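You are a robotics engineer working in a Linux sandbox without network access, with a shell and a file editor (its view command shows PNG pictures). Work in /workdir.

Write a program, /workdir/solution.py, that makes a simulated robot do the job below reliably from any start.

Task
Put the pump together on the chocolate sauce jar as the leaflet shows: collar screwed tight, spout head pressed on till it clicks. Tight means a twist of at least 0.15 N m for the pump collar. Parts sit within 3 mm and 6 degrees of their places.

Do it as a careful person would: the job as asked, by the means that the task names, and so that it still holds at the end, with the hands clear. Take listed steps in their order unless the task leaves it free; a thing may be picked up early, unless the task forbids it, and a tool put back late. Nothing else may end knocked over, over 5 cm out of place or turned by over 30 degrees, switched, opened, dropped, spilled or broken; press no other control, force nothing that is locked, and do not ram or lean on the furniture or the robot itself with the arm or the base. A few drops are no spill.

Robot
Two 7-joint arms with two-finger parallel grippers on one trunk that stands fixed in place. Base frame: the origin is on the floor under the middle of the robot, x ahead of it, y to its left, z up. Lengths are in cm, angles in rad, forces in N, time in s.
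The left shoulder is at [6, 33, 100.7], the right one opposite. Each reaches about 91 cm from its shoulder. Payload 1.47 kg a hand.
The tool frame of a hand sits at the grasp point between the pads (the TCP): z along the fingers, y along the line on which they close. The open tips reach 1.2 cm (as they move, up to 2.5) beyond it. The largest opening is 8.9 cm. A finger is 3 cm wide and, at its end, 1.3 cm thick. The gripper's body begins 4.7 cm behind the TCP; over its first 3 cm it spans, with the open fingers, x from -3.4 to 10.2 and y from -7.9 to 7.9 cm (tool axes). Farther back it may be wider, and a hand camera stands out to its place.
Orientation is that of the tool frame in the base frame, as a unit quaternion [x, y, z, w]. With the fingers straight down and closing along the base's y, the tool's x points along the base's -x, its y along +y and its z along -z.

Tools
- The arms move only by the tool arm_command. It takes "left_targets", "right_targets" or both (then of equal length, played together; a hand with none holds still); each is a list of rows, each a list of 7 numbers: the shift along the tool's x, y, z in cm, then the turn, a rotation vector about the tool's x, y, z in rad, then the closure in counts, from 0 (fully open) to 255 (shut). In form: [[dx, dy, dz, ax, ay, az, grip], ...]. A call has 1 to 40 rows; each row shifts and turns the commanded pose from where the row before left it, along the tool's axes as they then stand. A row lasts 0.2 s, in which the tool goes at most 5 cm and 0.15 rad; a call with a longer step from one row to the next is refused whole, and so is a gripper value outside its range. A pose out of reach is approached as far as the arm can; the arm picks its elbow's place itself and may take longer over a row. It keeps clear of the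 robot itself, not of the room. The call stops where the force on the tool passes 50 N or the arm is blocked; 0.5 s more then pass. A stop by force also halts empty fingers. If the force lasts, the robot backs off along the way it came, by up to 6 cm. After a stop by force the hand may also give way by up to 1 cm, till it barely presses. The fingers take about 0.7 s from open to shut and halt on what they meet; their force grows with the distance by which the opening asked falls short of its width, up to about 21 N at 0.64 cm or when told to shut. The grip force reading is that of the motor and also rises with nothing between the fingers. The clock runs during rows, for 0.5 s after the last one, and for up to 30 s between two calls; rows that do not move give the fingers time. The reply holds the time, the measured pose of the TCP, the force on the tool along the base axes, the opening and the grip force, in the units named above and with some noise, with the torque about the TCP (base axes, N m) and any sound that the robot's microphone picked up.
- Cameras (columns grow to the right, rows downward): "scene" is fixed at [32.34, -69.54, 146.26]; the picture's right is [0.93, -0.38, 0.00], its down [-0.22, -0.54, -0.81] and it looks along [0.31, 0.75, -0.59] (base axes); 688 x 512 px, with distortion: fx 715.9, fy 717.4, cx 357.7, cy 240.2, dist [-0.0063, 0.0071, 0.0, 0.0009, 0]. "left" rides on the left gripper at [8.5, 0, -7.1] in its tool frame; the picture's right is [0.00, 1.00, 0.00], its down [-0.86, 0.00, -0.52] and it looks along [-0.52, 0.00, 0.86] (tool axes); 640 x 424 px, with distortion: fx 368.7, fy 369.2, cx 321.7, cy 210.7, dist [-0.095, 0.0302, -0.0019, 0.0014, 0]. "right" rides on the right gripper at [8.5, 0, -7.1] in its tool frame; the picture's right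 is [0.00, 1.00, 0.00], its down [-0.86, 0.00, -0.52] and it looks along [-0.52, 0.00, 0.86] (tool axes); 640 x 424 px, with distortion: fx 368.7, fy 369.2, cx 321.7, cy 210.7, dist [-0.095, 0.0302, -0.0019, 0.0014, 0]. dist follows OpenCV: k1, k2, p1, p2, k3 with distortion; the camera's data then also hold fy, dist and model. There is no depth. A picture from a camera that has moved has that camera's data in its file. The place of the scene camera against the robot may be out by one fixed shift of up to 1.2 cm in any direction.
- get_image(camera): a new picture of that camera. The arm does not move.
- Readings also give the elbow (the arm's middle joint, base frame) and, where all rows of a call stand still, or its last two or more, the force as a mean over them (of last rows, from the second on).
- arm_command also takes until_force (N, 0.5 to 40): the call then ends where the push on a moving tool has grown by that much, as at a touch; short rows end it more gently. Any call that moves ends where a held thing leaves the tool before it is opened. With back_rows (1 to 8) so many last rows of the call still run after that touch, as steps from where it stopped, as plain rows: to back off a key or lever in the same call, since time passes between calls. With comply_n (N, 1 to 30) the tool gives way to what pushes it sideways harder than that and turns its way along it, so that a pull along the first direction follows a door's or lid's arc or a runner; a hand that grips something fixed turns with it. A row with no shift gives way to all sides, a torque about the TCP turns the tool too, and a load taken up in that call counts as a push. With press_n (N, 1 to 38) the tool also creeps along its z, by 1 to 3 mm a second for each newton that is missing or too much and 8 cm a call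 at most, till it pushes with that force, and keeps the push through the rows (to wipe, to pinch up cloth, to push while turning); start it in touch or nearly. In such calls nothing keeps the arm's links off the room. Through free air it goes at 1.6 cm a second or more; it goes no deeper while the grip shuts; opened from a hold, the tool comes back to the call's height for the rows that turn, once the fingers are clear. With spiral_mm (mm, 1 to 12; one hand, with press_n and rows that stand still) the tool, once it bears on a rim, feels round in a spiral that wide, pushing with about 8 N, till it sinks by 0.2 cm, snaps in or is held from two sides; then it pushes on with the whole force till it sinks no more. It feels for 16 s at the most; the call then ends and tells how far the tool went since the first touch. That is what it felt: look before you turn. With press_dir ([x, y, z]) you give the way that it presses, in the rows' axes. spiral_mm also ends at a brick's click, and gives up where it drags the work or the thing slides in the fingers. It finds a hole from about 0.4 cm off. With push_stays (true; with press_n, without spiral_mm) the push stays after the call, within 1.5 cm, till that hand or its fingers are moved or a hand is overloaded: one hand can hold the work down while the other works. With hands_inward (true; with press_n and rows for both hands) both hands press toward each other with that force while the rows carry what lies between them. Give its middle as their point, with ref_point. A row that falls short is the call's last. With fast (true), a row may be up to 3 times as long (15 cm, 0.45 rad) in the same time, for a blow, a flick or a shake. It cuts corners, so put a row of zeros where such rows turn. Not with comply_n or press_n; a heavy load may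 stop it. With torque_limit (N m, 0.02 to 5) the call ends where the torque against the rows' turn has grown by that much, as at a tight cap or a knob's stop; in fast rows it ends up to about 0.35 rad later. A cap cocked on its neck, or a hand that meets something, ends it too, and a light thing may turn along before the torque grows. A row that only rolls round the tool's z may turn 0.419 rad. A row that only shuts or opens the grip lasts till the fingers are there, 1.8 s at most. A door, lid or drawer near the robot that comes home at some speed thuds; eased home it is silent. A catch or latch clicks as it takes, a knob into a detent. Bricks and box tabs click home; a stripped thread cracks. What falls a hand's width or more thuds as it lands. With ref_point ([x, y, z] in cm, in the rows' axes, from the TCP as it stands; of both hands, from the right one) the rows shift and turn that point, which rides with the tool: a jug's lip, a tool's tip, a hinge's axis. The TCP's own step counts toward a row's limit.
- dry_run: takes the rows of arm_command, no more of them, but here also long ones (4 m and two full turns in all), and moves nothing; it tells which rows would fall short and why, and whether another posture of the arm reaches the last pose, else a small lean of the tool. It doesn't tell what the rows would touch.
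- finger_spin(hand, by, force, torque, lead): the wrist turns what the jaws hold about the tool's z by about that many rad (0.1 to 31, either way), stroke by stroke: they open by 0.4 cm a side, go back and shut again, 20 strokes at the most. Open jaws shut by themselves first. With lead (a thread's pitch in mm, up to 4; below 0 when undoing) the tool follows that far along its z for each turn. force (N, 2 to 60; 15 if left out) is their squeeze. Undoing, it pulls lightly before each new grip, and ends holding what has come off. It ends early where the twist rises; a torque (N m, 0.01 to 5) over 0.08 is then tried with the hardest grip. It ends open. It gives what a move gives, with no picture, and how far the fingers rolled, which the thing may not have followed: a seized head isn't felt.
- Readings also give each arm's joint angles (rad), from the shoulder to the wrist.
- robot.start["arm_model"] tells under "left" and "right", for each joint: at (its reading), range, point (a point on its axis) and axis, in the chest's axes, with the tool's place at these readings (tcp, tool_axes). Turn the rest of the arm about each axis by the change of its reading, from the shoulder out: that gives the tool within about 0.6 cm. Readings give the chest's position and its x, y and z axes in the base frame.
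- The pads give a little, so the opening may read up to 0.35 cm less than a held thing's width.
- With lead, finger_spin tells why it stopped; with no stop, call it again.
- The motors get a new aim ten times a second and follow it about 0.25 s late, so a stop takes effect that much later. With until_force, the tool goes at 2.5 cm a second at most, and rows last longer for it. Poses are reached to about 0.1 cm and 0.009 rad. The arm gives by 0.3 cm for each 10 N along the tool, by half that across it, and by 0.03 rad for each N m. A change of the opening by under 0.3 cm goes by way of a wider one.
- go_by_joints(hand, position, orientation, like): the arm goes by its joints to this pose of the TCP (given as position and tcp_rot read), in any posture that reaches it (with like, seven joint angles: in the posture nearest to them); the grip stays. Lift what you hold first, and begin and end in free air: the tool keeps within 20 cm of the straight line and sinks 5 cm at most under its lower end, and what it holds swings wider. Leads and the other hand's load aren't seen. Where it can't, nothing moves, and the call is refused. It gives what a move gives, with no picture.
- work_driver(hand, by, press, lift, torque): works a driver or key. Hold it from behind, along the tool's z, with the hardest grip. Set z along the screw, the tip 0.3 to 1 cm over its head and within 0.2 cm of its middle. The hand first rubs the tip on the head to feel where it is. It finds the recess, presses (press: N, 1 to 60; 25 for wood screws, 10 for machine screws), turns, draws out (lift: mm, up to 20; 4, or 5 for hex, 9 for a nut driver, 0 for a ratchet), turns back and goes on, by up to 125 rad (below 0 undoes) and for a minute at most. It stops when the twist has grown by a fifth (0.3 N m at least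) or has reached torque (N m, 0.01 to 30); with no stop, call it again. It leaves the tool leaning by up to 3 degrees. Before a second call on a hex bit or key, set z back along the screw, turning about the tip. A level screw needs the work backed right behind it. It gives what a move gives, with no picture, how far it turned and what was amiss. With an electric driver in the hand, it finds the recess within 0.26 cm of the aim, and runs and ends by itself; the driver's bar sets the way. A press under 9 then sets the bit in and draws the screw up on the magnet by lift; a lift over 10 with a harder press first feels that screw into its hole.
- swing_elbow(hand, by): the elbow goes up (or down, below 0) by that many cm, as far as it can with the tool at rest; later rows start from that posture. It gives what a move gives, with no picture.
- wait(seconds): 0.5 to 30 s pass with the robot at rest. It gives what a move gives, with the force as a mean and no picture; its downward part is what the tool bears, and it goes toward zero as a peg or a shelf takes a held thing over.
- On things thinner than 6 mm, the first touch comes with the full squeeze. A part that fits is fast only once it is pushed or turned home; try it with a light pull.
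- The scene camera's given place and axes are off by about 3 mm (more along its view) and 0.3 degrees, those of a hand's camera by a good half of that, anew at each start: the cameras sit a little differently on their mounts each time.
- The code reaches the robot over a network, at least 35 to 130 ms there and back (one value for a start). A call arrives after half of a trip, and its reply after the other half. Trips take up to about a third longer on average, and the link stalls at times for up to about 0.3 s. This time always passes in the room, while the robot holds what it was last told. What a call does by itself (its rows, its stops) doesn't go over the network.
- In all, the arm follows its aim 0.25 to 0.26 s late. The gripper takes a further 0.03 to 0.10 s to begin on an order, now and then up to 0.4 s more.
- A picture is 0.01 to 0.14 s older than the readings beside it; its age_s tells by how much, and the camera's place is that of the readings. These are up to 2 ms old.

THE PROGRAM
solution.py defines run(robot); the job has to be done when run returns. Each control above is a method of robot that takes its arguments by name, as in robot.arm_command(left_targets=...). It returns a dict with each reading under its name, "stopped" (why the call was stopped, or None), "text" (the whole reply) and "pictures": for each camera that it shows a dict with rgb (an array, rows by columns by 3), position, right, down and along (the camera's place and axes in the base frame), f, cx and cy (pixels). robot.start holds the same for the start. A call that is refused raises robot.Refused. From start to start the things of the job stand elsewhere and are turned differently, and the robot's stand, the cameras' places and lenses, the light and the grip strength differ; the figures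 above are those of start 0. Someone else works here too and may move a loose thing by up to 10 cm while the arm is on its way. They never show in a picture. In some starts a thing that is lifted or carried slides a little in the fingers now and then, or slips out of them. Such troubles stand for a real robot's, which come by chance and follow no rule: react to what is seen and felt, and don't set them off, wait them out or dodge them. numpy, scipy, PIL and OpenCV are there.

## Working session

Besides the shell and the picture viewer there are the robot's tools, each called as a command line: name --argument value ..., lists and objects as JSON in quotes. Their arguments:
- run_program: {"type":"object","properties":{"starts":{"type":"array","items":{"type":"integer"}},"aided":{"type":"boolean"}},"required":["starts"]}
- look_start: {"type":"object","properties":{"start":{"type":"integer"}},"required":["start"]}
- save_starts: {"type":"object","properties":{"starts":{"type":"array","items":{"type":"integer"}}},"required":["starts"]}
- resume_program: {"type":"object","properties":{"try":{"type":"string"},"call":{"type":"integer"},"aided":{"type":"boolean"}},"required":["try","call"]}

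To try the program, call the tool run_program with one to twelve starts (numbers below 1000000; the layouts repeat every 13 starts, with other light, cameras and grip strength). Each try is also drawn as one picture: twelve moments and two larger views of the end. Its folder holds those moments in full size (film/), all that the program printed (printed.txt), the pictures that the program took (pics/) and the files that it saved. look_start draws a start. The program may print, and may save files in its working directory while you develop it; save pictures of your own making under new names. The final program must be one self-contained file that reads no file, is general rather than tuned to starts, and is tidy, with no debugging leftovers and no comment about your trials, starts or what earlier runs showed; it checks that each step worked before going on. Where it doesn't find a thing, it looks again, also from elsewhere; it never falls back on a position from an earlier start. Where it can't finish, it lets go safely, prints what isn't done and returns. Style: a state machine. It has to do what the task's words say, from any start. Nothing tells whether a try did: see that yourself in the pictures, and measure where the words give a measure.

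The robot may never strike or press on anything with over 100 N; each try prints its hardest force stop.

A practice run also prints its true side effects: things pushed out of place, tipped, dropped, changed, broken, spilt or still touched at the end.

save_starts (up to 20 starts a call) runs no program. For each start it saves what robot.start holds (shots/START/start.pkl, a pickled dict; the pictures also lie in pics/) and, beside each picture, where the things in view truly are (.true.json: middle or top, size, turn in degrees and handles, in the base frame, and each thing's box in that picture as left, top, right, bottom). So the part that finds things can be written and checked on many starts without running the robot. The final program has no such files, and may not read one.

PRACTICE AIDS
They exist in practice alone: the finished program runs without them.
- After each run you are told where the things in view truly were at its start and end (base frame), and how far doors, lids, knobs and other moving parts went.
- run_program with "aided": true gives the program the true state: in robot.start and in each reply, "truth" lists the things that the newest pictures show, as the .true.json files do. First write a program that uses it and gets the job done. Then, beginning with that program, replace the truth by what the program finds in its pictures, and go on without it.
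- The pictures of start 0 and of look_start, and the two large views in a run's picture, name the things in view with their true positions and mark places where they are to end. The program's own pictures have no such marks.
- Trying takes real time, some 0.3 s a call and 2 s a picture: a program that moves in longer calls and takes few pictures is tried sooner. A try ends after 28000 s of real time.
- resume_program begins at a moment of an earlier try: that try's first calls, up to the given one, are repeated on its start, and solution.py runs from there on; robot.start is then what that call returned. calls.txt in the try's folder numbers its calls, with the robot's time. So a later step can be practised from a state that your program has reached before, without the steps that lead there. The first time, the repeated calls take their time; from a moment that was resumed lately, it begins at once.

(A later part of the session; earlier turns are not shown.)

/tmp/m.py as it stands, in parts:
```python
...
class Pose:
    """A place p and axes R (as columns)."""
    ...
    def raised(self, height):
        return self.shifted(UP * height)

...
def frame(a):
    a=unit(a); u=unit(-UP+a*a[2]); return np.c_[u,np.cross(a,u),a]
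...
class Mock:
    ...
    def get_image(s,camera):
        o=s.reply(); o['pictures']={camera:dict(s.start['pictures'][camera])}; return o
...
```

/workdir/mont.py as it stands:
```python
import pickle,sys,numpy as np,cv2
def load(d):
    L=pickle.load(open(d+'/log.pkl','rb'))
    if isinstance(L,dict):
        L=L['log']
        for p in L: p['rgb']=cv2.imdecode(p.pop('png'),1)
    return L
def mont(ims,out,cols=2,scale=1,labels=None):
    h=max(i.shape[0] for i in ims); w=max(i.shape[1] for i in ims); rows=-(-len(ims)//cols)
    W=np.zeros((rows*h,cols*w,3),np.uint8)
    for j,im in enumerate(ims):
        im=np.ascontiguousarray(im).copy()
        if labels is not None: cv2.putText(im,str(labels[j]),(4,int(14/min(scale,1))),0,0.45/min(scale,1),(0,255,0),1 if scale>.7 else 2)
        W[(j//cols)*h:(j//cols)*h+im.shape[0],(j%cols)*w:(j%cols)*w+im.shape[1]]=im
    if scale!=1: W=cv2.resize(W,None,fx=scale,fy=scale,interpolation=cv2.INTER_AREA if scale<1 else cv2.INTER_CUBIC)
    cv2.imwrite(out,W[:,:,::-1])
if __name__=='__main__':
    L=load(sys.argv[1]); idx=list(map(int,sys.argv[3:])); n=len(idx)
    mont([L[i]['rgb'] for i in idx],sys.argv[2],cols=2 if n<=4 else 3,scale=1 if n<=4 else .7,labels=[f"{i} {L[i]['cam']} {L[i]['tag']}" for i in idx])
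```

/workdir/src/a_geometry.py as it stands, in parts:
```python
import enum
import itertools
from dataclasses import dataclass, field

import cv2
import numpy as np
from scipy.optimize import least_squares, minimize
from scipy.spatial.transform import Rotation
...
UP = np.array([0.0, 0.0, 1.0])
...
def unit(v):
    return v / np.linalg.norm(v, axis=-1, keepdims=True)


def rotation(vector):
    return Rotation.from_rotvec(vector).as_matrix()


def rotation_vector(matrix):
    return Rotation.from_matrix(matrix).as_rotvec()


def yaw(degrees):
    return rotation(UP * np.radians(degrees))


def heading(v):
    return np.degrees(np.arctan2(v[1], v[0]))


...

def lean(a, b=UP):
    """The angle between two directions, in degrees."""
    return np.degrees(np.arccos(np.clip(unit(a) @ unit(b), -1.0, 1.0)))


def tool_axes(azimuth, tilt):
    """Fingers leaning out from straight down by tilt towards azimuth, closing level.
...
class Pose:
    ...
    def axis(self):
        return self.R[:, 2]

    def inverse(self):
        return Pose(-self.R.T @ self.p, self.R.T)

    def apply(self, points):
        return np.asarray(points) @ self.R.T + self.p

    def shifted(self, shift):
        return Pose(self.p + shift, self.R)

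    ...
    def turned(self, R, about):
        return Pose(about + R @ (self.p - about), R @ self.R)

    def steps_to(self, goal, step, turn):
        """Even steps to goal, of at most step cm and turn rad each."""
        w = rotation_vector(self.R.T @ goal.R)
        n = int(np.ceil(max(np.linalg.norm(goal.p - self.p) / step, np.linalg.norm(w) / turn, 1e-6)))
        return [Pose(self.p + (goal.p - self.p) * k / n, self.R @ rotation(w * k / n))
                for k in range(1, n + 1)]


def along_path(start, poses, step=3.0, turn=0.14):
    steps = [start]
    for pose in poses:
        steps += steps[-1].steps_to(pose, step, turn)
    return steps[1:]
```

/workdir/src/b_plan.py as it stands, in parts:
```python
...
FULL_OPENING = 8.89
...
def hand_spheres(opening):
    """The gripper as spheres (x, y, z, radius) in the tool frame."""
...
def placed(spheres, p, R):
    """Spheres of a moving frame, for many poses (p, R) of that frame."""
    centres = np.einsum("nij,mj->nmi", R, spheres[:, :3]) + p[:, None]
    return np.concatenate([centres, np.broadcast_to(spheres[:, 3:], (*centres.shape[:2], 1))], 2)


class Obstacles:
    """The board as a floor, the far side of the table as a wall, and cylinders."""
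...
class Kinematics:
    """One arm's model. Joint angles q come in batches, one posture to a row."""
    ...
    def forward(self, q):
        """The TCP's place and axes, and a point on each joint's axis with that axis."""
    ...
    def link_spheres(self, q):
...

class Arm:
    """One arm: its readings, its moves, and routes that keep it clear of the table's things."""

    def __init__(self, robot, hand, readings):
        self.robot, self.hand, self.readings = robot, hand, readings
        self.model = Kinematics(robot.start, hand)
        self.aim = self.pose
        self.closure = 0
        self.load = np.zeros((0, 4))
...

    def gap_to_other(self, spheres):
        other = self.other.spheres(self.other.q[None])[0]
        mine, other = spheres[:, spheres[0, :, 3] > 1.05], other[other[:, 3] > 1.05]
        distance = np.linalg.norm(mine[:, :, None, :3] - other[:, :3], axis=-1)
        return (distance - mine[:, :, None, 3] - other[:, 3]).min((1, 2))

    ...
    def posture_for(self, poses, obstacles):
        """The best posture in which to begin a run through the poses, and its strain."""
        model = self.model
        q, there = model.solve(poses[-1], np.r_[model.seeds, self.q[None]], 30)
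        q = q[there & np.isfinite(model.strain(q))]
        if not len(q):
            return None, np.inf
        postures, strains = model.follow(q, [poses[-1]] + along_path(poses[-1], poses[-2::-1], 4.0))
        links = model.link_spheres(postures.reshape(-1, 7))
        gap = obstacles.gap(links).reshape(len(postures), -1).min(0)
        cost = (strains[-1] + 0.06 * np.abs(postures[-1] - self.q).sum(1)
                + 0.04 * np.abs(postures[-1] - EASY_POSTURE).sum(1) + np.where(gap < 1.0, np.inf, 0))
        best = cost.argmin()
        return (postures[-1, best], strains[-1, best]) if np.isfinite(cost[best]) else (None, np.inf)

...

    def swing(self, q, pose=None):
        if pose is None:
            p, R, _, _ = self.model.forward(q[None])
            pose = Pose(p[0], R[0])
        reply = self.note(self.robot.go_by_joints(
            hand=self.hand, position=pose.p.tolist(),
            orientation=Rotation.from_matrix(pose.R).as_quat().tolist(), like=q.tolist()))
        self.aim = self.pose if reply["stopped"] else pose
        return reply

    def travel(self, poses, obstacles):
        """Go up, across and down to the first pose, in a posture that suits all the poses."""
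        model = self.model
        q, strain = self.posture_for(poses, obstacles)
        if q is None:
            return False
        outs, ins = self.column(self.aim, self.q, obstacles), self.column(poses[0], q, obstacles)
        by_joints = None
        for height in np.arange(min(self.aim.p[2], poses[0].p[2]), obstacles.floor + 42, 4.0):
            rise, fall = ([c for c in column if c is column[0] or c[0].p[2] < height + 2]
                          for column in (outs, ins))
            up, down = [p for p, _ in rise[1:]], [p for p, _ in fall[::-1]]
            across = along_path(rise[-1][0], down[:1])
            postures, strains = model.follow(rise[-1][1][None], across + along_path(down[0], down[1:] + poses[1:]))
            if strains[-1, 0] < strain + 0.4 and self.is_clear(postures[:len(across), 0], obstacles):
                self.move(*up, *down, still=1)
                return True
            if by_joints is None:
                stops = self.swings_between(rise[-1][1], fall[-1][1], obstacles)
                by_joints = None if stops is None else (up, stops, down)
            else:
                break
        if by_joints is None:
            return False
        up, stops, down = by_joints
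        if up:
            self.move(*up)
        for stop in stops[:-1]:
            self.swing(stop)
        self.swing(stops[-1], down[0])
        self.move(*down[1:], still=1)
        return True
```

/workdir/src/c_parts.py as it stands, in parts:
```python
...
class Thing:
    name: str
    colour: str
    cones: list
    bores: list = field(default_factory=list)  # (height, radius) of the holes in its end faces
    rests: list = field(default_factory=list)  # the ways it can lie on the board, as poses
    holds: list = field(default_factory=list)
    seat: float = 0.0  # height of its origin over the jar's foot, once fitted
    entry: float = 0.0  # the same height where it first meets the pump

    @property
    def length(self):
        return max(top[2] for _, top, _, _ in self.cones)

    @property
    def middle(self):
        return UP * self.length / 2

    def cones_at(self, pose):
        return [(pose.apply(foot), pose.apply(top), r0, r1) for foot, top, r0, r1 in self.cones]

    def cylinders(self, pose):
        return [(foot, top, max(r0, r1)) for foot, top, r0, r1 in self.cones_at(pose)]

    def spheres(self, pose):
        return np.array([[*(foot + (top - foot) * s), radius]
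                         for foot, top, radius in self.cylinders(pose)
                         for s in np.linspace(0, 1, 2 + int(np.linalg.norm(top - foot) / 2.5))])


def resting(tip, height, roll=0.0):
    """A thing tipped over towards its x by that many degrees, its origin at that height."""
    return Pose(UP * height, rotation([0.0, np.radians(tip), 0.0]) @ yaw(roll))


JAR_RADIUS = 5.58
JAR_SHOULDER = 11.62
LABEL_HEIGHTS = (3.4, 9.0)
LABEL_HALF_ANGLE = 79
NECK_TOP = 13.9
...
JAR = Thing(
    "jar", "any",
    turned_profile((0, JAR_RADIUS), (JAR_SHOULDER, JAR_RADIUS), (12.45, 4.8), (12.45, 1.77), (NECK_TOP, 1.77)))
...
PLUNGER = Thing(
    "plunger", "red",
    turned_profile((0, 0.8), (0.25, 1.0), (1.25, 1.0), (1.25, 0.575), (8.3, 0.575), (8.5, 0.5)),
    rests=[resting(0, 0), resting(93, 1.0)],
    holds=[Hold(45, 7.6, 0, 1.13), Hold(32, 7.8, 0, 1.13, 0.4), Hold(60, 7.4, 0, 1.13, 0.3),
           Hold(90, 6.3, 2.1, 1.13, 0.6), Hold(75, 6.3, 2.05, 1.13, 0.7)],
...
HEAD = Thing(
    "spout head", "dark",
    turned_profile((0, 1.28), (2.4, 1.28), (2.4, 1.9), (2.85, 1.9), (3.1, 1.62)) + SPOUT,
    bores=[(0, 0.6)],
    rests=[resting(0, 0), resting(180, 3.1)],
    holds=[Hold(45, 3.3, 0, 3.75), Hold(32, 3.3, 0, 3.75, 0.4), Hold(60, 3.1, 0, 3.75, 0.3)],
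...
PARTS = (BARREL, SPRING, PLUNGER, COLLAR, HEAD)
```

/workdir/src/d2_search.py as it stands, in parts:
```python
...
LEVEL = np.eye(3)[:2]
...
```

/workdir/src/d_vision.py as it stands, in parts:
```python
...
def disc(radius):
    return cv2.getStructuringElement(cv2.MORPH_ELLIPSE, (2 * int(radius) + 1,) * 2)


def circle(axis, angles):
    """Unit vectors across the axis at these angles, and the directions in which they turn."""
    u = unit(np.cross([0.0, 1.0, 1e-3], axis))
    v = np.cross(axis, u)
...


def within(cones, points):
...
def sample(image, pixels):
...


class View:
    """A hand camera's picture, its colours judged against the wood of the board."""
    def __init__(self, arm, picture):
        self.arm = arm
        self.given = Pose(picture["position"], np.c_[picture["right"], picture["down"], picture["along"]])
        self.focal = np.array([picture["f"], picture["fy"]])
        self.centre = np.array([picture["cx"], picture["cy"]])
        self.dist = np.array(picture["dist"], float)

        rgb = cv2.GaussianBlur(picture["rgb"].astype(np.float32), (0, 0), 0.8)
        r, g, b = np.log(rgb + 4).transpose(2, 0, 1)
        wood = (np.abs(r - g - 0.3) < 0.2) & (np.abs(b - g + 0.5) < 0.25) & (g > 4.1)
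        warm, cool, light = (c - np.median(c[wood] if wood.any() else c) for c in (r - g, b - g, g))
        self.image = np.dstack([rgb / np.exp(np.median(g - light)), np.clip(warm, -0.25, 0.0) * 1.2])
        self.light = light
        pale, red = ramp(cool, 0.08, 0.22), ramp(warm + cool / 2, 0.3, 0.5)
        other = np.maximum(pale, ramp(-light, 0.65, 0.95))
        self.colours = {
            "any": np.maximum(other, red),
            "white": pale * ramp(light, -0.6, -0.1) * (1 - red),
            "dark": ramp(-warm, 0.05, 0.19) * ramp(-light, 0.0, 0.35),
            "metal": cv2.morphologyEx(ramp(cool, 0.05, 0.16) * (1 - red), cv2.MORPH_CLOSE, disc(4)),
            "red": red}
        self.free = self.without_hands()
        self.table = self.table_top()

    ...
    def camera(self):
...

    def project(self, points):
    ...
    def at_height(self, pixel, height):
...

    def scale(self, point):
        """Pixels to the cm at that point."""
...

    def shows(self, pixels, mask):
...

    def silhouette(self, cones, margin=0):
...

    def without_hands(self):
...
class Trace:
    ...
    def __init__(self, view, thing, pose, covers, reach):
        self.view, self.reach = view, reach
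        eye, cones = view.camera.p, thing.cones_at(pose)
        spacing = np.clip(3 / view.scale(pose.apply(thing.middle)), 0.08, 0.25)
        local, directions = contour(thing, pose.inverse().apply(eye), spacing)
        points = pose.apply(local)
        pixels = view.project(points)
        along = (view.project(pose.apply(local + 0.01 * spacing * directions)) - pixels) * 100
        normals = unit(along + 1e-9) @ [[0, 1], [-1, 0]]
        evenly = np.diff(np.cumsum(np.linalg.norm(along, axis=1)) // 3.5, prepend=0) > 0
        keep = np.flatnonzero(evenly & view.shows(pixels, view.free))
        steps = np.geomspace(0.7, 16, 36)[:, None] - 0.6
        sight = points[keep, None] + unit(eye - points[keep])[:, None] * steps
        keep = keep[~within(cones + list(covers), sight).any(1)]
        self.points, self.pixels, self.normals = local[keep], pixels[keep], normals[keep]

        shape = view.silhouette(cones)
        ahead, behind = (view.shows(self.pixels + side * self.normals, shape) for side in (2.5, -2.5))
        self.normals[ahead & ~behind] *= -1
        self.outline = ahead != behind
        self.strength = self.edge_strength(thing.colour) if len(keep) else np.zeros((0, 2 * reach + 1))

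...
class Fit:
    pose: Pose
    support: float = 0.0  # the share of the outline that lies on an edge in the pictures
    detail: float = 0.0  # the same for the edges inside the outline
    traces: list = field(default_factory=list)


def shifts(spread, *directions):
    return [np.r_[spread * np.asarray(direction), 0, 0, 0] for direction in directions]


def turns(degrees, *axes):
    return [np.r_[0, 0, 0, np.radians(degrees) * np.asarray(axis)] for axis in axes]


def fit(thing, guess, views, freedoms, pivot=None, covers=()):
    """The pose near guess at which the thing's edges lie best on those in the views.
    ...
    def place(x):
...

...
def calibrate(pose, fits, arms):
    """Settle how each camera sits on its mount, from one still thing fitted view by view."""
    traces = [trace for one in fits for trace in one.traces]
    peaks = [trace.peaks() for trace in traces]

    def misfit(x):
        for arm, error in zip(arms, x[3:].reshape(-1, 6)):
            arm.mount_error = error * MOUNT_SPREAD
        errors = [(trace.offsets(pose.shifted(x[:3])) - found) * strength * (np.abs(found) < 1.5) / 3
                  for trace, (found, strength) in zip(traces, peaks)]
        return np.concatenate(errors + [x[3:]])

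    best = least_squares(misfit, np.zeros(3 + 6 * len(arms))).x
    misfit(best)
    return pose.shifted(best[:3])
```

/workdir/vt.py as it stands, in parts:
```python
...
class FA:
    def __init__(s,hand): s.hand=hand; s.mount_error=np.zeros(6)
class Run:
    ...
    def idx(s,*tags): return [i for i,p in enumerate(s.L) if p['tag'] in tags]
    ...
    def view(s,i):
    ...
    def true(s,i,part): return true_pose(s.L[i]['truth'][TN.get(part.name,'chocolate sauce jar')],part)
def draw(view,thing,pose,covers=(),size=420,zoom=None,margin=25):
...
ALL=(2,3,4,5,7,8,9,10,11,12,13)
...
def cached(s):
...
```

```bash
cd /workdir; sed -i 's/LABEL_HALF_ANGLE = 79/LABEL_HALF_ANGLE = 78/' src/c_parts.py; cat > /tmp/t.py <<'EOF'
exec(open('/workdir/vt.py').read())
def cones(J,parts): return [c for p in parts for c in p.cones_at(J.raised(p.seat))]
ims=[]
for s in ALL:
    r=cached(s); ch=r.idx('check')
    if len(ch)<5: continue
    t=r.L[ch[4]]['truth']; print(s,'jar z %.2f'%r.jar.p[2],[ (n[-6:],round(t[n]['centre'][2]-74.8,2),round(r.L[1]['truth'].get(n,t[n])['centre'][2]-74.8,2),t[n].get('size')) for n in ('pump barrel','pump collar','spout head')])
    if s in(3,9):
      for k in(0,3,4):
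        p=PARTS[k]; i=ch[k]; T=r.true(i,JAR); T.p[2]=r.jar.p[2]; v=[r.view(i)]
        J=fit(JAR,T,v,shifts(.4,*LEVEL),covers=cones(T,PARTS[:k+1])).pose; G=J.raised(p.seat)
        if p is HEAD: G=Pose(G.p,r.true(ch[k],HEAD).R)
        ims.append(draw(v[0],p,G,JAR.cones_at(J)+cones(J,PARTS[:k]),size=400))
mont(ims,'v/a.png',3)
EOF
python3 /tmp/t.py 2>&1| head -70
```

```text
2 jar z 74.80 [('barrel', 8.8, 1.5, [3.6, 3.6, 12.3]), ('collar', 14.0, 1.4, [4.8, 4.8, 2.9]), ('t head', 20.7, 1.5, [3.8, 8.2, 3.1])]
3 jar z 74.80 [('barrel', 8.8, 1.5, [3.6, 3.6, 12.3]), ('collar', 14.0, 1.4, [4.8, 4.8, 2.9]), ('t head', 20.6, 1.5, [3.8, 8.2, 3.1])]
4 jar z 74.83 [('barrel', 8.8, 1.5, [3.6, 3.6, 12.3]), ('collar', 14.0, 1.4, [4.8, 4.8, 2.9]), ('t head', 20.6, 1.5, [3.8, 8.2, 3.1])]
5 jar z 74.81 [('barrel', 8.8, 1.4, [3.6, 3.6, 12.3]), ('collar', 14.0, 1.4, [4.8, 4.8, 2.9]), ('t head', 20.7, 1.5, [3.8, 8.2, 3.1])]
8 jar z 74.77 [('barrel', 8.8, 1.5, [3.6, 3.6, 12.3]), ('collar', 14.0, 1.4, [4.8, 4.8, 2.9]), ('t head', 20.7, 1.5, [3.8, 8.2, 3.1])]
9 jar z 74.82 [('barrel', 8.8, 1.5, [3.6, 3.6, 12.3]), ('collar', 14.0, 1.4, [4.8, 4.8, 2.9]), ('t head', 20.8, 1.5, [3.8, 8.2, 3.1])]
10 jar z 74.79 [('barrel', 8.8, 1.5, [3.6, 3.6, 12.3]), ('collar', 14.0, 1.4, [4.8, 4.8, 2.9]), ('t head', 20.7, 1.5, [3.8, 8.2, 3.1])]
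11 jar z 74.78 [('barrel', 8.8, 1.5, [3.6, 3.6, 12.3]), ('collar', 14.0, 1.4, [4.8, 4.8, 2.9]), ('t head', 20.8, 1.5, [3.8, 8.2, 3.1])]
12 jar z 74.80 [('barrel', 8.8, 1.4, [3.6, 3.6, 12.3]), ('collar', 14.0, 1.4, [4.8, 4.8, 2.9]), ('t head', 20.8, 1.5, [3.8, 8.2, 3.1])]
13 jar z 74.83 [('barrel', 8.8, 1.5, [3.6, 3.6, 12.3]), ('collar', 14.0, 1.4, [4.8, 4.8, 2.9]), ('t head', 20.6, 1.5, [3.8, 8.2, 3.1])]
```

View /workdir/v/a.png

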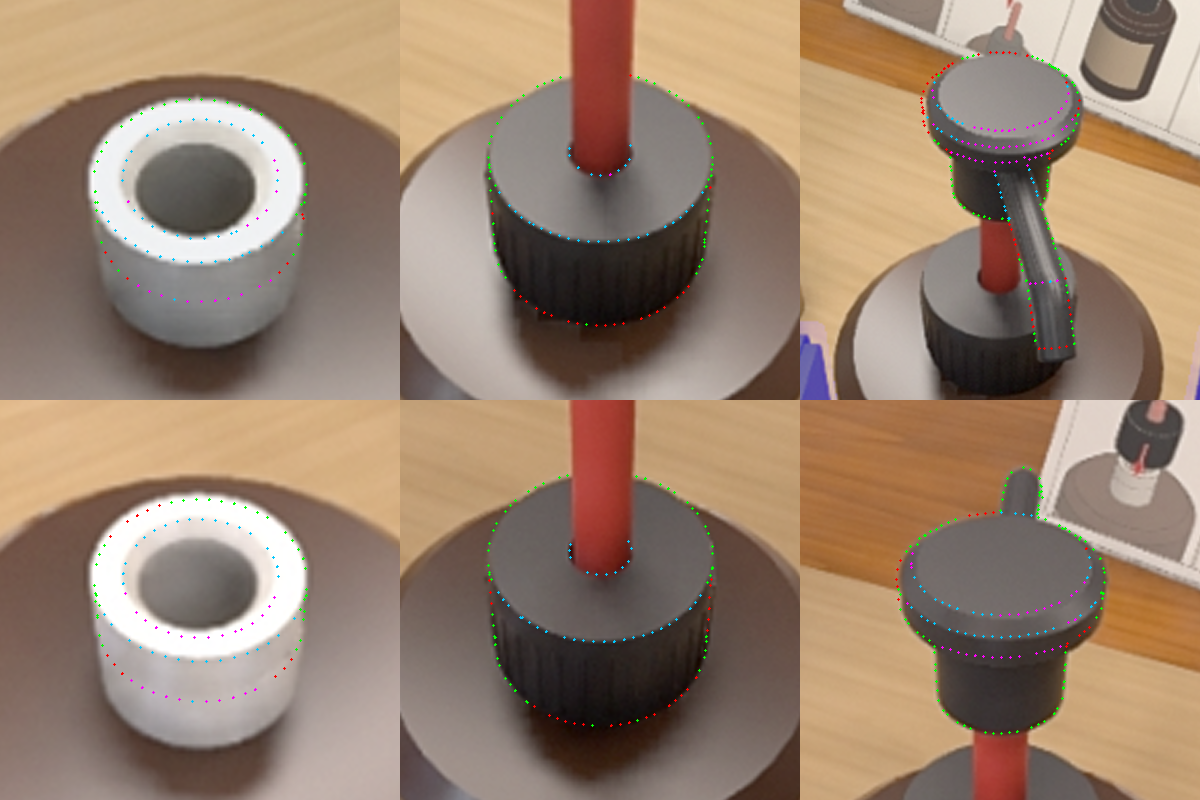

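```bash
cd /workdir; for s in 2 3 4 5 8 9 10 11 12 13; do echo "$s: $(grep -h 'lowest\|engaged\|pressed' runs/026_start$s/trace.txt | sed -E 's/([0-9]\.[0-9]{2})[0-9]+/\1/g' | tr '\n' ';') $(grep -h '^grasp' runs/026_start$s/trace.txt | sed -E 's/grasp (.)[a-z]+ [0-9.]+ Hold\(tilt=([0-9]+), height=([0-9.]+).*/\1\2@\3/' | tr '\n' ' ')"; done; awk '/STATE INSERT collar/,/stroke/' runs/026_start9/trace.txt | cut -c1-260; awk '/STATE PRESS/,/STATE CHECK/' runs/026_start9/trace.txt | cut -c1-300; grep -h "stopped" runs/026_start*/trace.txt | sed -E 's/.*(stopped.*)/\1/; s/[0-9]+//g' | sort | uniq -c | head
```

```text
2: lowest 6.90 6.94;lowest 13.50 13.41;lowest 11.60 11.87;engaged at 13.52;pressed to 19.14; l75@9.1 l45@4.4 l45@7.6 r44@3.2 l45@3.3 
3: lowest 6.30 6.15;lowest 13.80 13.88;lowest 11.60 11.85;engaged at 13.45;pressed to 19.11; l90@9.4 l45@4.4 l45@7.6 r44@3.2 r45@3.3 r45@3.3 
4: lowest 6.50 6.42;lowest 14.00 13.96;lowest 11.60 11.86;engaged at 13.61;pressed to 19.13; r90@9.4 l45@4.4 l45@7.6 r44@3.2 r44@3.2 r45@3.3 r45@3.3 
5: lowest 6.30 6.19;lowest 13.70 13.81;lowest 11.60 11.92;engaged at 13.49;pressed to 19.17; r90@9.4 l45@4.4 l45@7.6 r44@3.2 r45@3.3 
8: lowest 3.60 3.65;lowest 13.60 13.64;lowest 11.60 11.92;engaged at 13.48;pressed to 19.07; r90@12.0 l45@4.4 l45@7.6 r44@3.2 r45@3.3 
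9: lowest 6.50 6.42;lowest 13.60 13.69;lowest 11.60 11.86;engaged at 13.46;pressed to 19.10; l90@9.4 l60@4.1 l45@7.6 r44@3.2 r45@3.3 
10: lowest 6.40 6.41;lowest 13.80 13.77;lowest 11.60 11.90;engaged at 13.55;pressed to 19.08; l90@9.4 l45@4.4 l45@7.6 r44@3.2 r45@3.3 
11: lowest 4.10 4.01;lowest 13.80 13.71;lowest 11.60 11.92;engaged at 13.49;pressed to 19.16; r70@12.0 l45@4.4 l45@7.6 r44@3.2 r45@3.3 
12: lowest 6.30 6.20;lowest 13.50 13.43;lowest 11.60 11.91;engaged at 13.54;pressed to 19.12; l90@9.4 r45@4.4 l45@7.6 r44@3.2 r45@3.3 
13: lowest 6.30 6.19;lowest 13.50 13.45;lowest 11.60 11.96;engaged at 13.48;pressed to 19.16; r90@9.4 l45@4.4 l45@7.6 r44@3.2 l45@3.3 l45@3.3 
STATE INSERT collar
  #258 t=300.5 arm_c r 2  [69.5  -3.98 99.24] az 24.6 tilt 44.3 F [0.1, 0.2, 0.4] M [0.02, 0.01, -0.02] w 4.65 21.0
  #259 t=303.3 arm_c r 11 {'until_force': 4} [69.47 -3.98 94.88] az 24.6 tilt 44.3 F [-0.9, 0.1, -0.3] M [0.0, -0.03, -0.05] w 4.65 20.4
  #260 t=306.8 arm_c r 15 {'until_force': 4} [69.4  -4.03 91.48] az 24.6 tilt 44.3 F [1.3, 0.3, 0.2] M [-0.05, 0.0, 0.0] w 4.65 20.5 stopped in row 14 (right hand): the force on the tool changed by as much as was asked
STATE SCREW collar
engaged at 13.460009384463461
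  #261 t=308.8 arm_c r 7  [69.41 -4.   91.45] az -5.4 tilt 44.2 F [-1.5, 0.4, 0.3] M [0.04, -0.03, 0.0] w 4.65 21.3
  #262 t=310.0 arm_c r 1  [69.46 -4.1  91.45] az -5.3 tilt 44.2 F [0.1, 0.0, 0.1] M [0.01, 0.0, 0.03] w 6.56 0.0
  #263 t=312.8 arm_c r 11  [69.59 -4.03 91.4 ] az 69.4 tilt 42.8 F [0.5, -0.3, 0.3] M [0.0, -0.01, 0.0] w 6.56 0.0
  #264 pic 35 right stroke
STATE PRESS spout head
  #371 t=500.9 arm_c r 8 {'until_force': 4} [69.29 -4.42 97.94] az 24.6 tilt 44.8 F [0.0, 0.1, 0.4] M [0.03, 0.0, 0.02] w 3.71 20.3 stopped in row 7 (right hand): the force on the tool changed by as much as was asked
  #372 t=503.9 arm_c r 12 {'press_n': 18} [69.27 -4.21 97.28] az 24.7 tilt 45.9 F [-0.7, -0.8, 17.6] M [-0.05, 0.07, 0.03] w 3.71 20.3 heard: snap
pressed to 19.107372949940157
  #373 t=505.4 arm_c r 1  [69.34 -4.19 97.2 ] az 24.7 tilt 45.7 F [-1.1, -0.5, -1.0] M [0.02, -0.03, 0.02] w 5.92 0.0
  #374 t=506.4 arm_c r 2  [69.41 -4.34 99.63] az 24.4 tilt 45.0 F [0.4, -1.2, 0.1] M [0.04, 0.0, 0.07] w 5.9 0.0
STATE CHECK spout head
      7 stopped in row  (left hand): the force on the tool changed by as much as was asked
     18 stopped in row  (right hand): the force on the tool changed by as much as was asked
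      2 stopped in row  (right hand): the held thing left the tool
     29 stopped in row  (right hand): the torque grew by the amount asked
```

```bash
cd /workdir; cp -r src src_old; python3 - <<'EOF'
p='/workdir/src/b_plan.py'; s=open(p).read()
a=s.index('class Arm:'); b=s.index('    def gap_to_other')
s=s[:a]+'''class Dropped(Exception):
    """What a hand held has left its fingers."""


class Blocked(Exception):
    """A move that should have been free was stopped or refused."""


@dataclass
class Load:
    part: "Thing"
    held: Pose  # the part in the tool frame
    width: float
    taken_at: Pose  # the tool when it took the part


class Arm:
    """One arm: its readings, its moves, and routes that keep it clear of the table's things."""

    def __init__(self, robot, hand, readings):
        self.robot, self.hand, self.readings = robot, hand, readings
        self.model = Kinematics(robot.start, hand)
        self.side = self.model.side
        self.aim = self.pose
        self.closure = 0
        self.load = None
        self.mount_error = np.zeros(6)
        self.other = None

    def reading(self, name):
        return np.array(self.readings[f"{self.hand}_{name}"], float)

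    @property
    def pose(self):
        return Pose(self.reading("position"), Rotation.from_quat(self.reading("tcp_rot")).as_matrix())

    @property
    def q(self):
        return self.reading("joint angles")

    @property
    def opening(self):
        return float(self.reading("width"))

    def grips(self, width):
        return abs(self.opening - width) < 0.45 and self.reading("gripper_force") > 5

    def call(self, control, aim, may_stop=False, **arguments):
        """Run a control that should leave the tool at aim, and check what became of it."""
        try:
            reply = control(**arguments)
        except self.robot.Refused as refusal:
            raise Blocked(str(refusal)) from refusal
        self.readings.update(reply)
        arrived = not reply["stopped"] and "press_n" not in arguments and self.pose.is_near(aim, 0.4, 2)
        self.aim = aim if arrived else self.pose
        for arm in (self, self.other):
            if arm.load and not arm.grips(arm.load.width):
                arm.load = None
                raise Dropped
        if reply["stopped"] and not may_stop:
            raise Blocked(reply["stopped"])
        return reply

    def move(self, *poses, step=3.0, turn=0.14, still=0, **options):
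        """Straight moves through the poses, then still rows. Returns the last reply."""
        steps = [self.aim] + along_path(self.aim, poses, step, turn)
        steps += steps[-1:] * still
        changes = [a.inverse() @ b for a, b in zip(steps, steps[1:])]
        rows = [[*change.p.tolist(), *rotation_vector(change.R).tolist(), self.closure] for change in changes]
        for first in range(0, len(rows), 40):
            reply = self.call(self.robot.arm_command, steps[:first + 41][-1], bool(options),
                              **{f"{self.hand}_targets": rows[first:first + 40]}, **options)
            if reply["stopped"]:
                break
        return reply

    def reach(self, pose, tolerance=0.4):
        """Move to a pose in free air, and make up for what the arm falls short of it."""
        self.move(pose, still=1)
        self.settle(pose, tolerance)

    def settle(self, pose, tolerance):
        for _ in range(3):
            if self.pose.is_near(pose, tolerance, 0.9):
                break
            self.aim = self.pose
            self.move(pose, still=1)

    def grip(self, opening):
        closure = int(np.clip(round(255 * (1 - opening / FULL_OPENING)), 0, 255))
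        if closure != self.closure:
            self.closure = closure
            self.move(still=1)

    def let_go(self, lift=4.0):
        self.load = None
        self.grip(self.opening + 2.0)
        self.reach(self.pose.raised(lift))

    def look(self):
        return View(self, self.robot.get_image(camera=self.hand)["pictures"][self.hand])

    def spheres(self, q):
        p, R, _, _ = self.model.forward(q)
        hand = hand_spheres(self.opening)
        if self.load:
            hand = np.r_[hand, self.load.part.spheres(self.load.held)]
        return np.concatenate([placed(hand, p, R), self.model.link_spheres(q)], 1)

'''+s[b:]
a=s.index('    def swing(self, q, pose=None):'); b=s.index('    def travel(')
s=s[:a]+'''    def swing(self, q, pose=None):
        if pose is None:
            p, R, _, _ = self.model.forward(q[None])
            pose = Pose(p[0], R[0])
        self.call(self.robot.go_by_joints, pose, hand=self.hand, position=pose.p.tolist(),
                  orientation=Rotation.from_matrix(pose.R).as_quat().tolist(), like=q.tolist())

'''+s[b:]
s=s.replace('''        gap = obstacles.gap(links).reshape(len(postures), -1).min(0)
''','''        gap = obstacles.gap(links).reshape(len(postures), -1).min(0)
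        gap = np.minimum(gap, self.gap_to_other(self.spheres(postures[-1])))
''')
s=s.replace('''                self.move(*up, *down, still=1)
                return True''','''                self.move(*up, *down, still=1)
                return self.pose.is_near(poses[0], 2, 6)''')
s=s.replace('''        self.move(*down[1:], still=1)
        return True''','''        self.move(*down[1:], still=1)
        return self.pose.is_near(poses[0], 2, 6)''')
open(p,'w').write(s)

p='/workdir/src/a_geometry.py'; s=open(p).read()
s=s.replace('''    def steps_to(''','''    def is_near(self, other, distance, degrees):
        return (np.linalg.norm(self.p - other.p) < distance
                and np.linalg.norm(rotation_vector(self.R.T @ other.R)) < np.radians(degrees))

    def steps_to(''')
s=s.replace('''def lean(a, b=UP):
    """The angle between two directions, in degrees."""
    return np.degrees(np.arccos(np.clip(unit(a) @ unit(b), -1.0, 1.0)))


''','')
s=s.replace('''    def inverse(self):''','''    @property
    def azimuth(self):
        """For a tool that closes level, the heading to which its fingers lean."""
        return heading(self.R[:, 1]) + 90

    def inverse(self):''')
s=s.replace("import enum\nimport itertools\n","import enum\nimport itertools\nfrom collections import Counter\n").replace("least_squares, minimize","least_squares")
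open(p,'w').write(s)

p='/workdir/src/d_vision.py'; s=open(p).read()
s=s.replace('''        self.free = self.without_hands()
''','''        self.carried = {one.load.part: one.pose @ one.load.held for one in (arm, arm.other) if one.load}
        self.free = self.without_hands()
''')
s=s.replace('''        keep = keep[~within(cones + list(covers), sight).any(1)]''','''        keep = keep[~within([*cones, *covers, *cones_of(view.carried, thing)], sight).any(1)]''')
s=s.replace('''    traces: list = field(default_factory=list)
''','''    traces: list = field(default_factory=list)

    @property
    def good(self):
        return self.support > 0.55

    @property
    def quality(self):
        return self.support + self.detail / 2
''')
open(p,'w').write(s)

p='/workdir/src/c_parts.py'; s=open(p).read()
s=s.replace('''def resting(tip''','''def cones_of(poses, *without):
    return [cone for thing, pose in poses.items() if thing not in without for cone in thing.cones_at(pose)]


def resting(tip''')
s=s.replace('''    def cones_at(self, pose):''','''    def looks_round(self, pose):
        """Whether turning it about the vertical would change nothing."""
        return abs(pose.axis[2]) > 0.99 and all(top[0] == 0 for _, top, _, _ in self.cones)

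    def cones_at(self, pose):''')
open(p,'w').write(s)

p='/workdir/vt.py'; s=open(p).read()
s=s.replace("s.hand=hand; s.mount_error=np.zeros(6)","s.hand=hand; s.mount_error=np.zeros(6); s.load=None")
s+="\ndef lean(a,b=UP): return np.degrees(np.arccos(np.clip(unit(a)@unit(b),-1,1)))\n"
open(p,'w').write(s)
EOF
cat > src/d2_search.py <<'EOF'


# ---------------------------------------------------------------------------
# Finding things
# ---------------------------------------------------------------------------

LEVEL = np.eye(3)[:2]
MARGIN = 200


def find_jar(views):
    """The jar, from its shoulder: the widest round patch that is not wood. None if not seen."""
    fits = [Fit(None)]
    for view in views:
        patch = (view.colours["any"] > 0.5) & view.table & view.free
        depth = cv2.distanceTransform(patch.astype(np.uint8), cv2.DIST_L2, 5)
        for _ in range(2):
            _, radius, _, pixel = cv2.minMaxLoc(depth)
            if radius > 25:
                cv2.circle(depth, pixel, int(2 * radius), 0, -1)
                ray = view.ray(np.array(pixel))
                shoulder = view.camera.p + ray * view.focal[0] * JAR_RADIUS / radius / (ray @ view.camera.axis)
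                rough = fit(JAR, Pose(shoulder - UP * JAR_SHOULDER), [view], shifts(0.6, *LEVEL) + shifts(2.0, ray))
                fits.append(fit(JAR, rough.pose, views, shifts(0.6, *LEVEL, UP)))
    best = max(fits, key=lambda one: one.support)
    return best.pose if best.good else None


def find_label(views, jar):
    """The heading of the label's middle, from the steps in brightness at its ends. None if neither shows."""
    outward = circle(UP, np.radians(np.arange(360)))[0]
    wall = jar.p + JAR_RADIUS * outward + np.linspace(*LABEL_HEIGHTS, 24)[:, None, None] * UP
    score = np.zeros(360)
    for view in views:
        pixels = view.project(wall)
        seen = view.shows(pixels, view.free) & ((unit(view.camera.p - wall) * outward).sum(-1) > 0.25)
        light = sample(view.light, pixels)
        step = sum(np.roll(light, -k, 1) - np.roll(light, k, 1) for k in (1, 2, 3, 4)) / 4
        low, high = np.percentile(step * np.roll(seen, 4, 1) * np.roll(seen, -4, 1), [35, 65], axis=0)
        score += np.roll(np.maximum(low, 0), LABEL_HALF_ANGLE) + np.roll(np.maximum(-high, 0), -LABEL_HALF_ANGLE)
    near = score.argmax() + np.arange(-4, 5)
    return np.average(near, weights=score[near % 360] ** 2) if score.max() > 0.35 else None


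def match(part, pose, view, evidence, centre, slack):
    """How well the part's silhouette fills a patch round that pixel, and the pose where it does so best."""
    middle = pose.apply(part.middle)
    shape = view.silhouette(part.cones_at(pose.shifted(view.at_height(centre, middle[2]) - middle)), MARGIN)
    x, y, w, h = np.array(cv2.boundingRect(shape)) + [-6, -6, 12, 12]
    slack = min(slack, x, y, shape.shape[1] - x - w, shape.shape[0] - y - h)
    if slack < 0:
        return 0.0, pose
    inside = shape[y:y + h, x:x + w]
    around = cv2.dilate(inside, disc(5)) - inside
    kernel = (inside / inside.sum() - around / around.sum()).astype(np.float32) / 2
    scores = cv2.matchTemplate(evidence[y - slack:y + h + slack, x - slack:x + w + slack], kernel, cv2.TM_CCORR)
    _, score, _, offset = cv2.minMaxLoc(scores)
    return score, pose.shifted(view.at_height(centre + offset - slack, middle[2]) - middle)


def sightings(part, view, height, covers):
    """(Score, pose) for the ways in which the part, resting at that height, matches a patch of its colour."""
    hidden = cv2.dilate(view.silhouette(covers + cones_of(view.carried)), disc(4))
    colour, known = view.colours[part.colour], view.free & view.table & (hidden == 0)
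    evidence = np.pad((2 * colour - 1) * known, MARGIN).astype(np.float32)
    patches = cv2.morphologyEx(((colour > 0.5) & known).astype(np.uint8), cv2.MORPH_OPEN, disc(2))
    _, _, stats, centres = cv2.connectedComponentsWithStats(patches)
    found = []
    for (_, _, wide, tall, area), centre in zip(stats[1:], centres[1:]):
        if 1.5 < area / view.scale(view.at_height(centre, height + 2)) ** 2 < 130:
            for rest in part.rests:
                ways = [match(part, Pose(UP * height, yaw(turn)) @ rest, view, evidence, centre, max(wide, tall) // 2 + 4)
                        for turn in range(0, 360, 360 if part.looks_round(rest) else 12)]
                found.append(max(ways, key=lambda way: way[0]))
    return found


class Bench:
    """What is known of the things: the jar, the parts fitted to it, and where the others are."""

    def __init__(self):
        self.jar = None
        self.fitted = []
        self.places = {}

    @property
    def part(self):
        """The part whose turn it is."""
        return PARTS[len(self.fitted)]

    @property
    def floor(self):
        return self.jar.p[2]

    @property
    def far_edge(self):
        return self.jar.p[0] + 21

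    @property
    def poses(self):
        return {JAR: self.jar, **{part: self.jar.raised(part.seat) for part in self.fitted}, **self.places}

    def obstacles(self, *without):
        return Obstacles(self.floor, self.far_edge, [cylinder for thing, pose in self.poses.items()
                                                     if thing not in without for cylinder in thing.cylinders(pose)])

    def see_jar(self, views):
        """Bring the jar's place up to date, and tell whether it was seen."""
        def fitted_near(place):
            guess = Pose([*place[:2], self.floor], self.jar.R)
            return fit(JAR, guess, views, shifts(0.4, *LEVEL), covers=cones_of(self.poses, JAR))

        seen = fitted_near(self.jar.p)
        if not seen.good and (elsewhere := find_jar(views)):
            seen = fitted_near(elsewhere.p)
        if seen.good:
            self.jar = seen.pose
        return seen.good

    def see_label(self, views):
        label = find_label(views, self.jar)
        if label is not None:
            self.jar = Pose(self.jar.p, yaw(label))
        return label is not None

    def see_loose(self, part, views):
        """Bring a loose part's place up to date, and tell whether it was seen."""
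        expected = [self.places.pop(part)] if part in self.places else []
        covers = cones_of(self.poses)
        found = sorted((way for view in views for way in sightings(part, view, self.floor, covers)),
                       key=lambda way: -way[0])
        guesses = expected + [pose for score, pose in found if score > 0.4 and pose.p[0] < self.far_edge + 4][:8]
        fits = [fit(part, guess, views, shifts(0.4, *LEVEL) + ([] if part.looks_round(guess) else turns(6, UP)),
                    guess.apply(part.middle), covers) for guess in guesses]
        good = [one for one in fits if one.good]
        if good:
            self.places[part] = max(good, key=lambda one: one.quality + 0.1 * bool(expected and one is fits[0])).pose
        return bool(good)

    def see_on_pump(self, part, view):
        """The part's pose if it stands on the pump, fitted or not; else None."""
        covers = cones_of(self.poses, part)
        freedoms = shifts(0.4, UP) + shifts(0.15, *(LEVEL if view.camera.axis[2] < -0.9 else [view.camera.R[:, 0]]))
        if part is HEAD:
            freedoms += turns(10, UP)
        fits = [fit(part, Pose(self.jar.p + UP * height, yaw(turn)), [view], freedoms, covers=covers)
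                for height in (part.seat, part.seat + 0.9) for turn in range(0, 360, 20 if part is HEAD else 360)]
        best = max(fits, key=lambda one: one.quality)
        return best.pose if best.good and best.pose.p[2] > self.floor + part.seat - 0.6 else None

    def see_rod_tip(self, views):
        guess = self.poses[PLUNGER]
        seen = fit(PLUNGER, guess, views, shifts(0.2, *LEVEL, UP) + turns(1.5, *LEVEL),
                   guess.apply(PLUNGER.middle), cones_of(self.poses, PLUNGER))
        return (seen.pose if seen.good else guess).apply(UP * PLUNGER.length)

    def see_in_hand(self, arm, views):
        """The held part in the tool frame. The pictures count the more, the more they show that it has slid."""
        tool, part = arm.pose, arm.load.part
        before, (x, y, z) = tool @ arm.load.held, tool.R.T
        freedoms = shifts(0.25, x, z) + shifts(0.06, y) + turns(3.5, y) + (turns(4, UP) if part is HEAD else [])
        fits = [fit(part, before.turned(rotation(y * np.radians(swing)), tool.apply(UP)), views, freedoms,
                    tool.apply(UP), cones_of(self.poses, part)) for swing in (0, -9, 9)]
        best = max(fits, key=lambda one: one.quality + 0.1 * (one is fits[0]))
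        slide = np.linalg.norm(best.pose.p - before.p)
        share = best.good * slide ** 2 / (slide ** 2 + 0.2 ** 2)
        return tool.inverse() @ before.towards(best.pose, share)
EOF
python3 - <<'EOF'
p='/workdir/src/a_geometry.py'; s=open(p).read()
a=s.index('    def steps_to('); b=s.index('def along_path')
s=s[:a]+'''    def towards(self, goal, share):
        return Pose(self.p + (goal.p - self.p) * share, self.R @ rotation(rotation_vector(self.R.T @ goal.R) * share))

    def steps_to(self, goal, step, turn):
        """Even steps to goal, of at most step cm and turn rad each."""
        angle = np.linalg.norm(rotation_vector(self.R.T @ goal.R))
        count = int(np.ceil(max(np.linalg.norm(goal.p - self.p) / step, angle / turn, 1e-6)))
        return [self.towards(goal, k / count) for k in range(1, count + 1)]


'''+s[b:]
open(p,'w').write(s)
EOF
```

```text
(no output)
```

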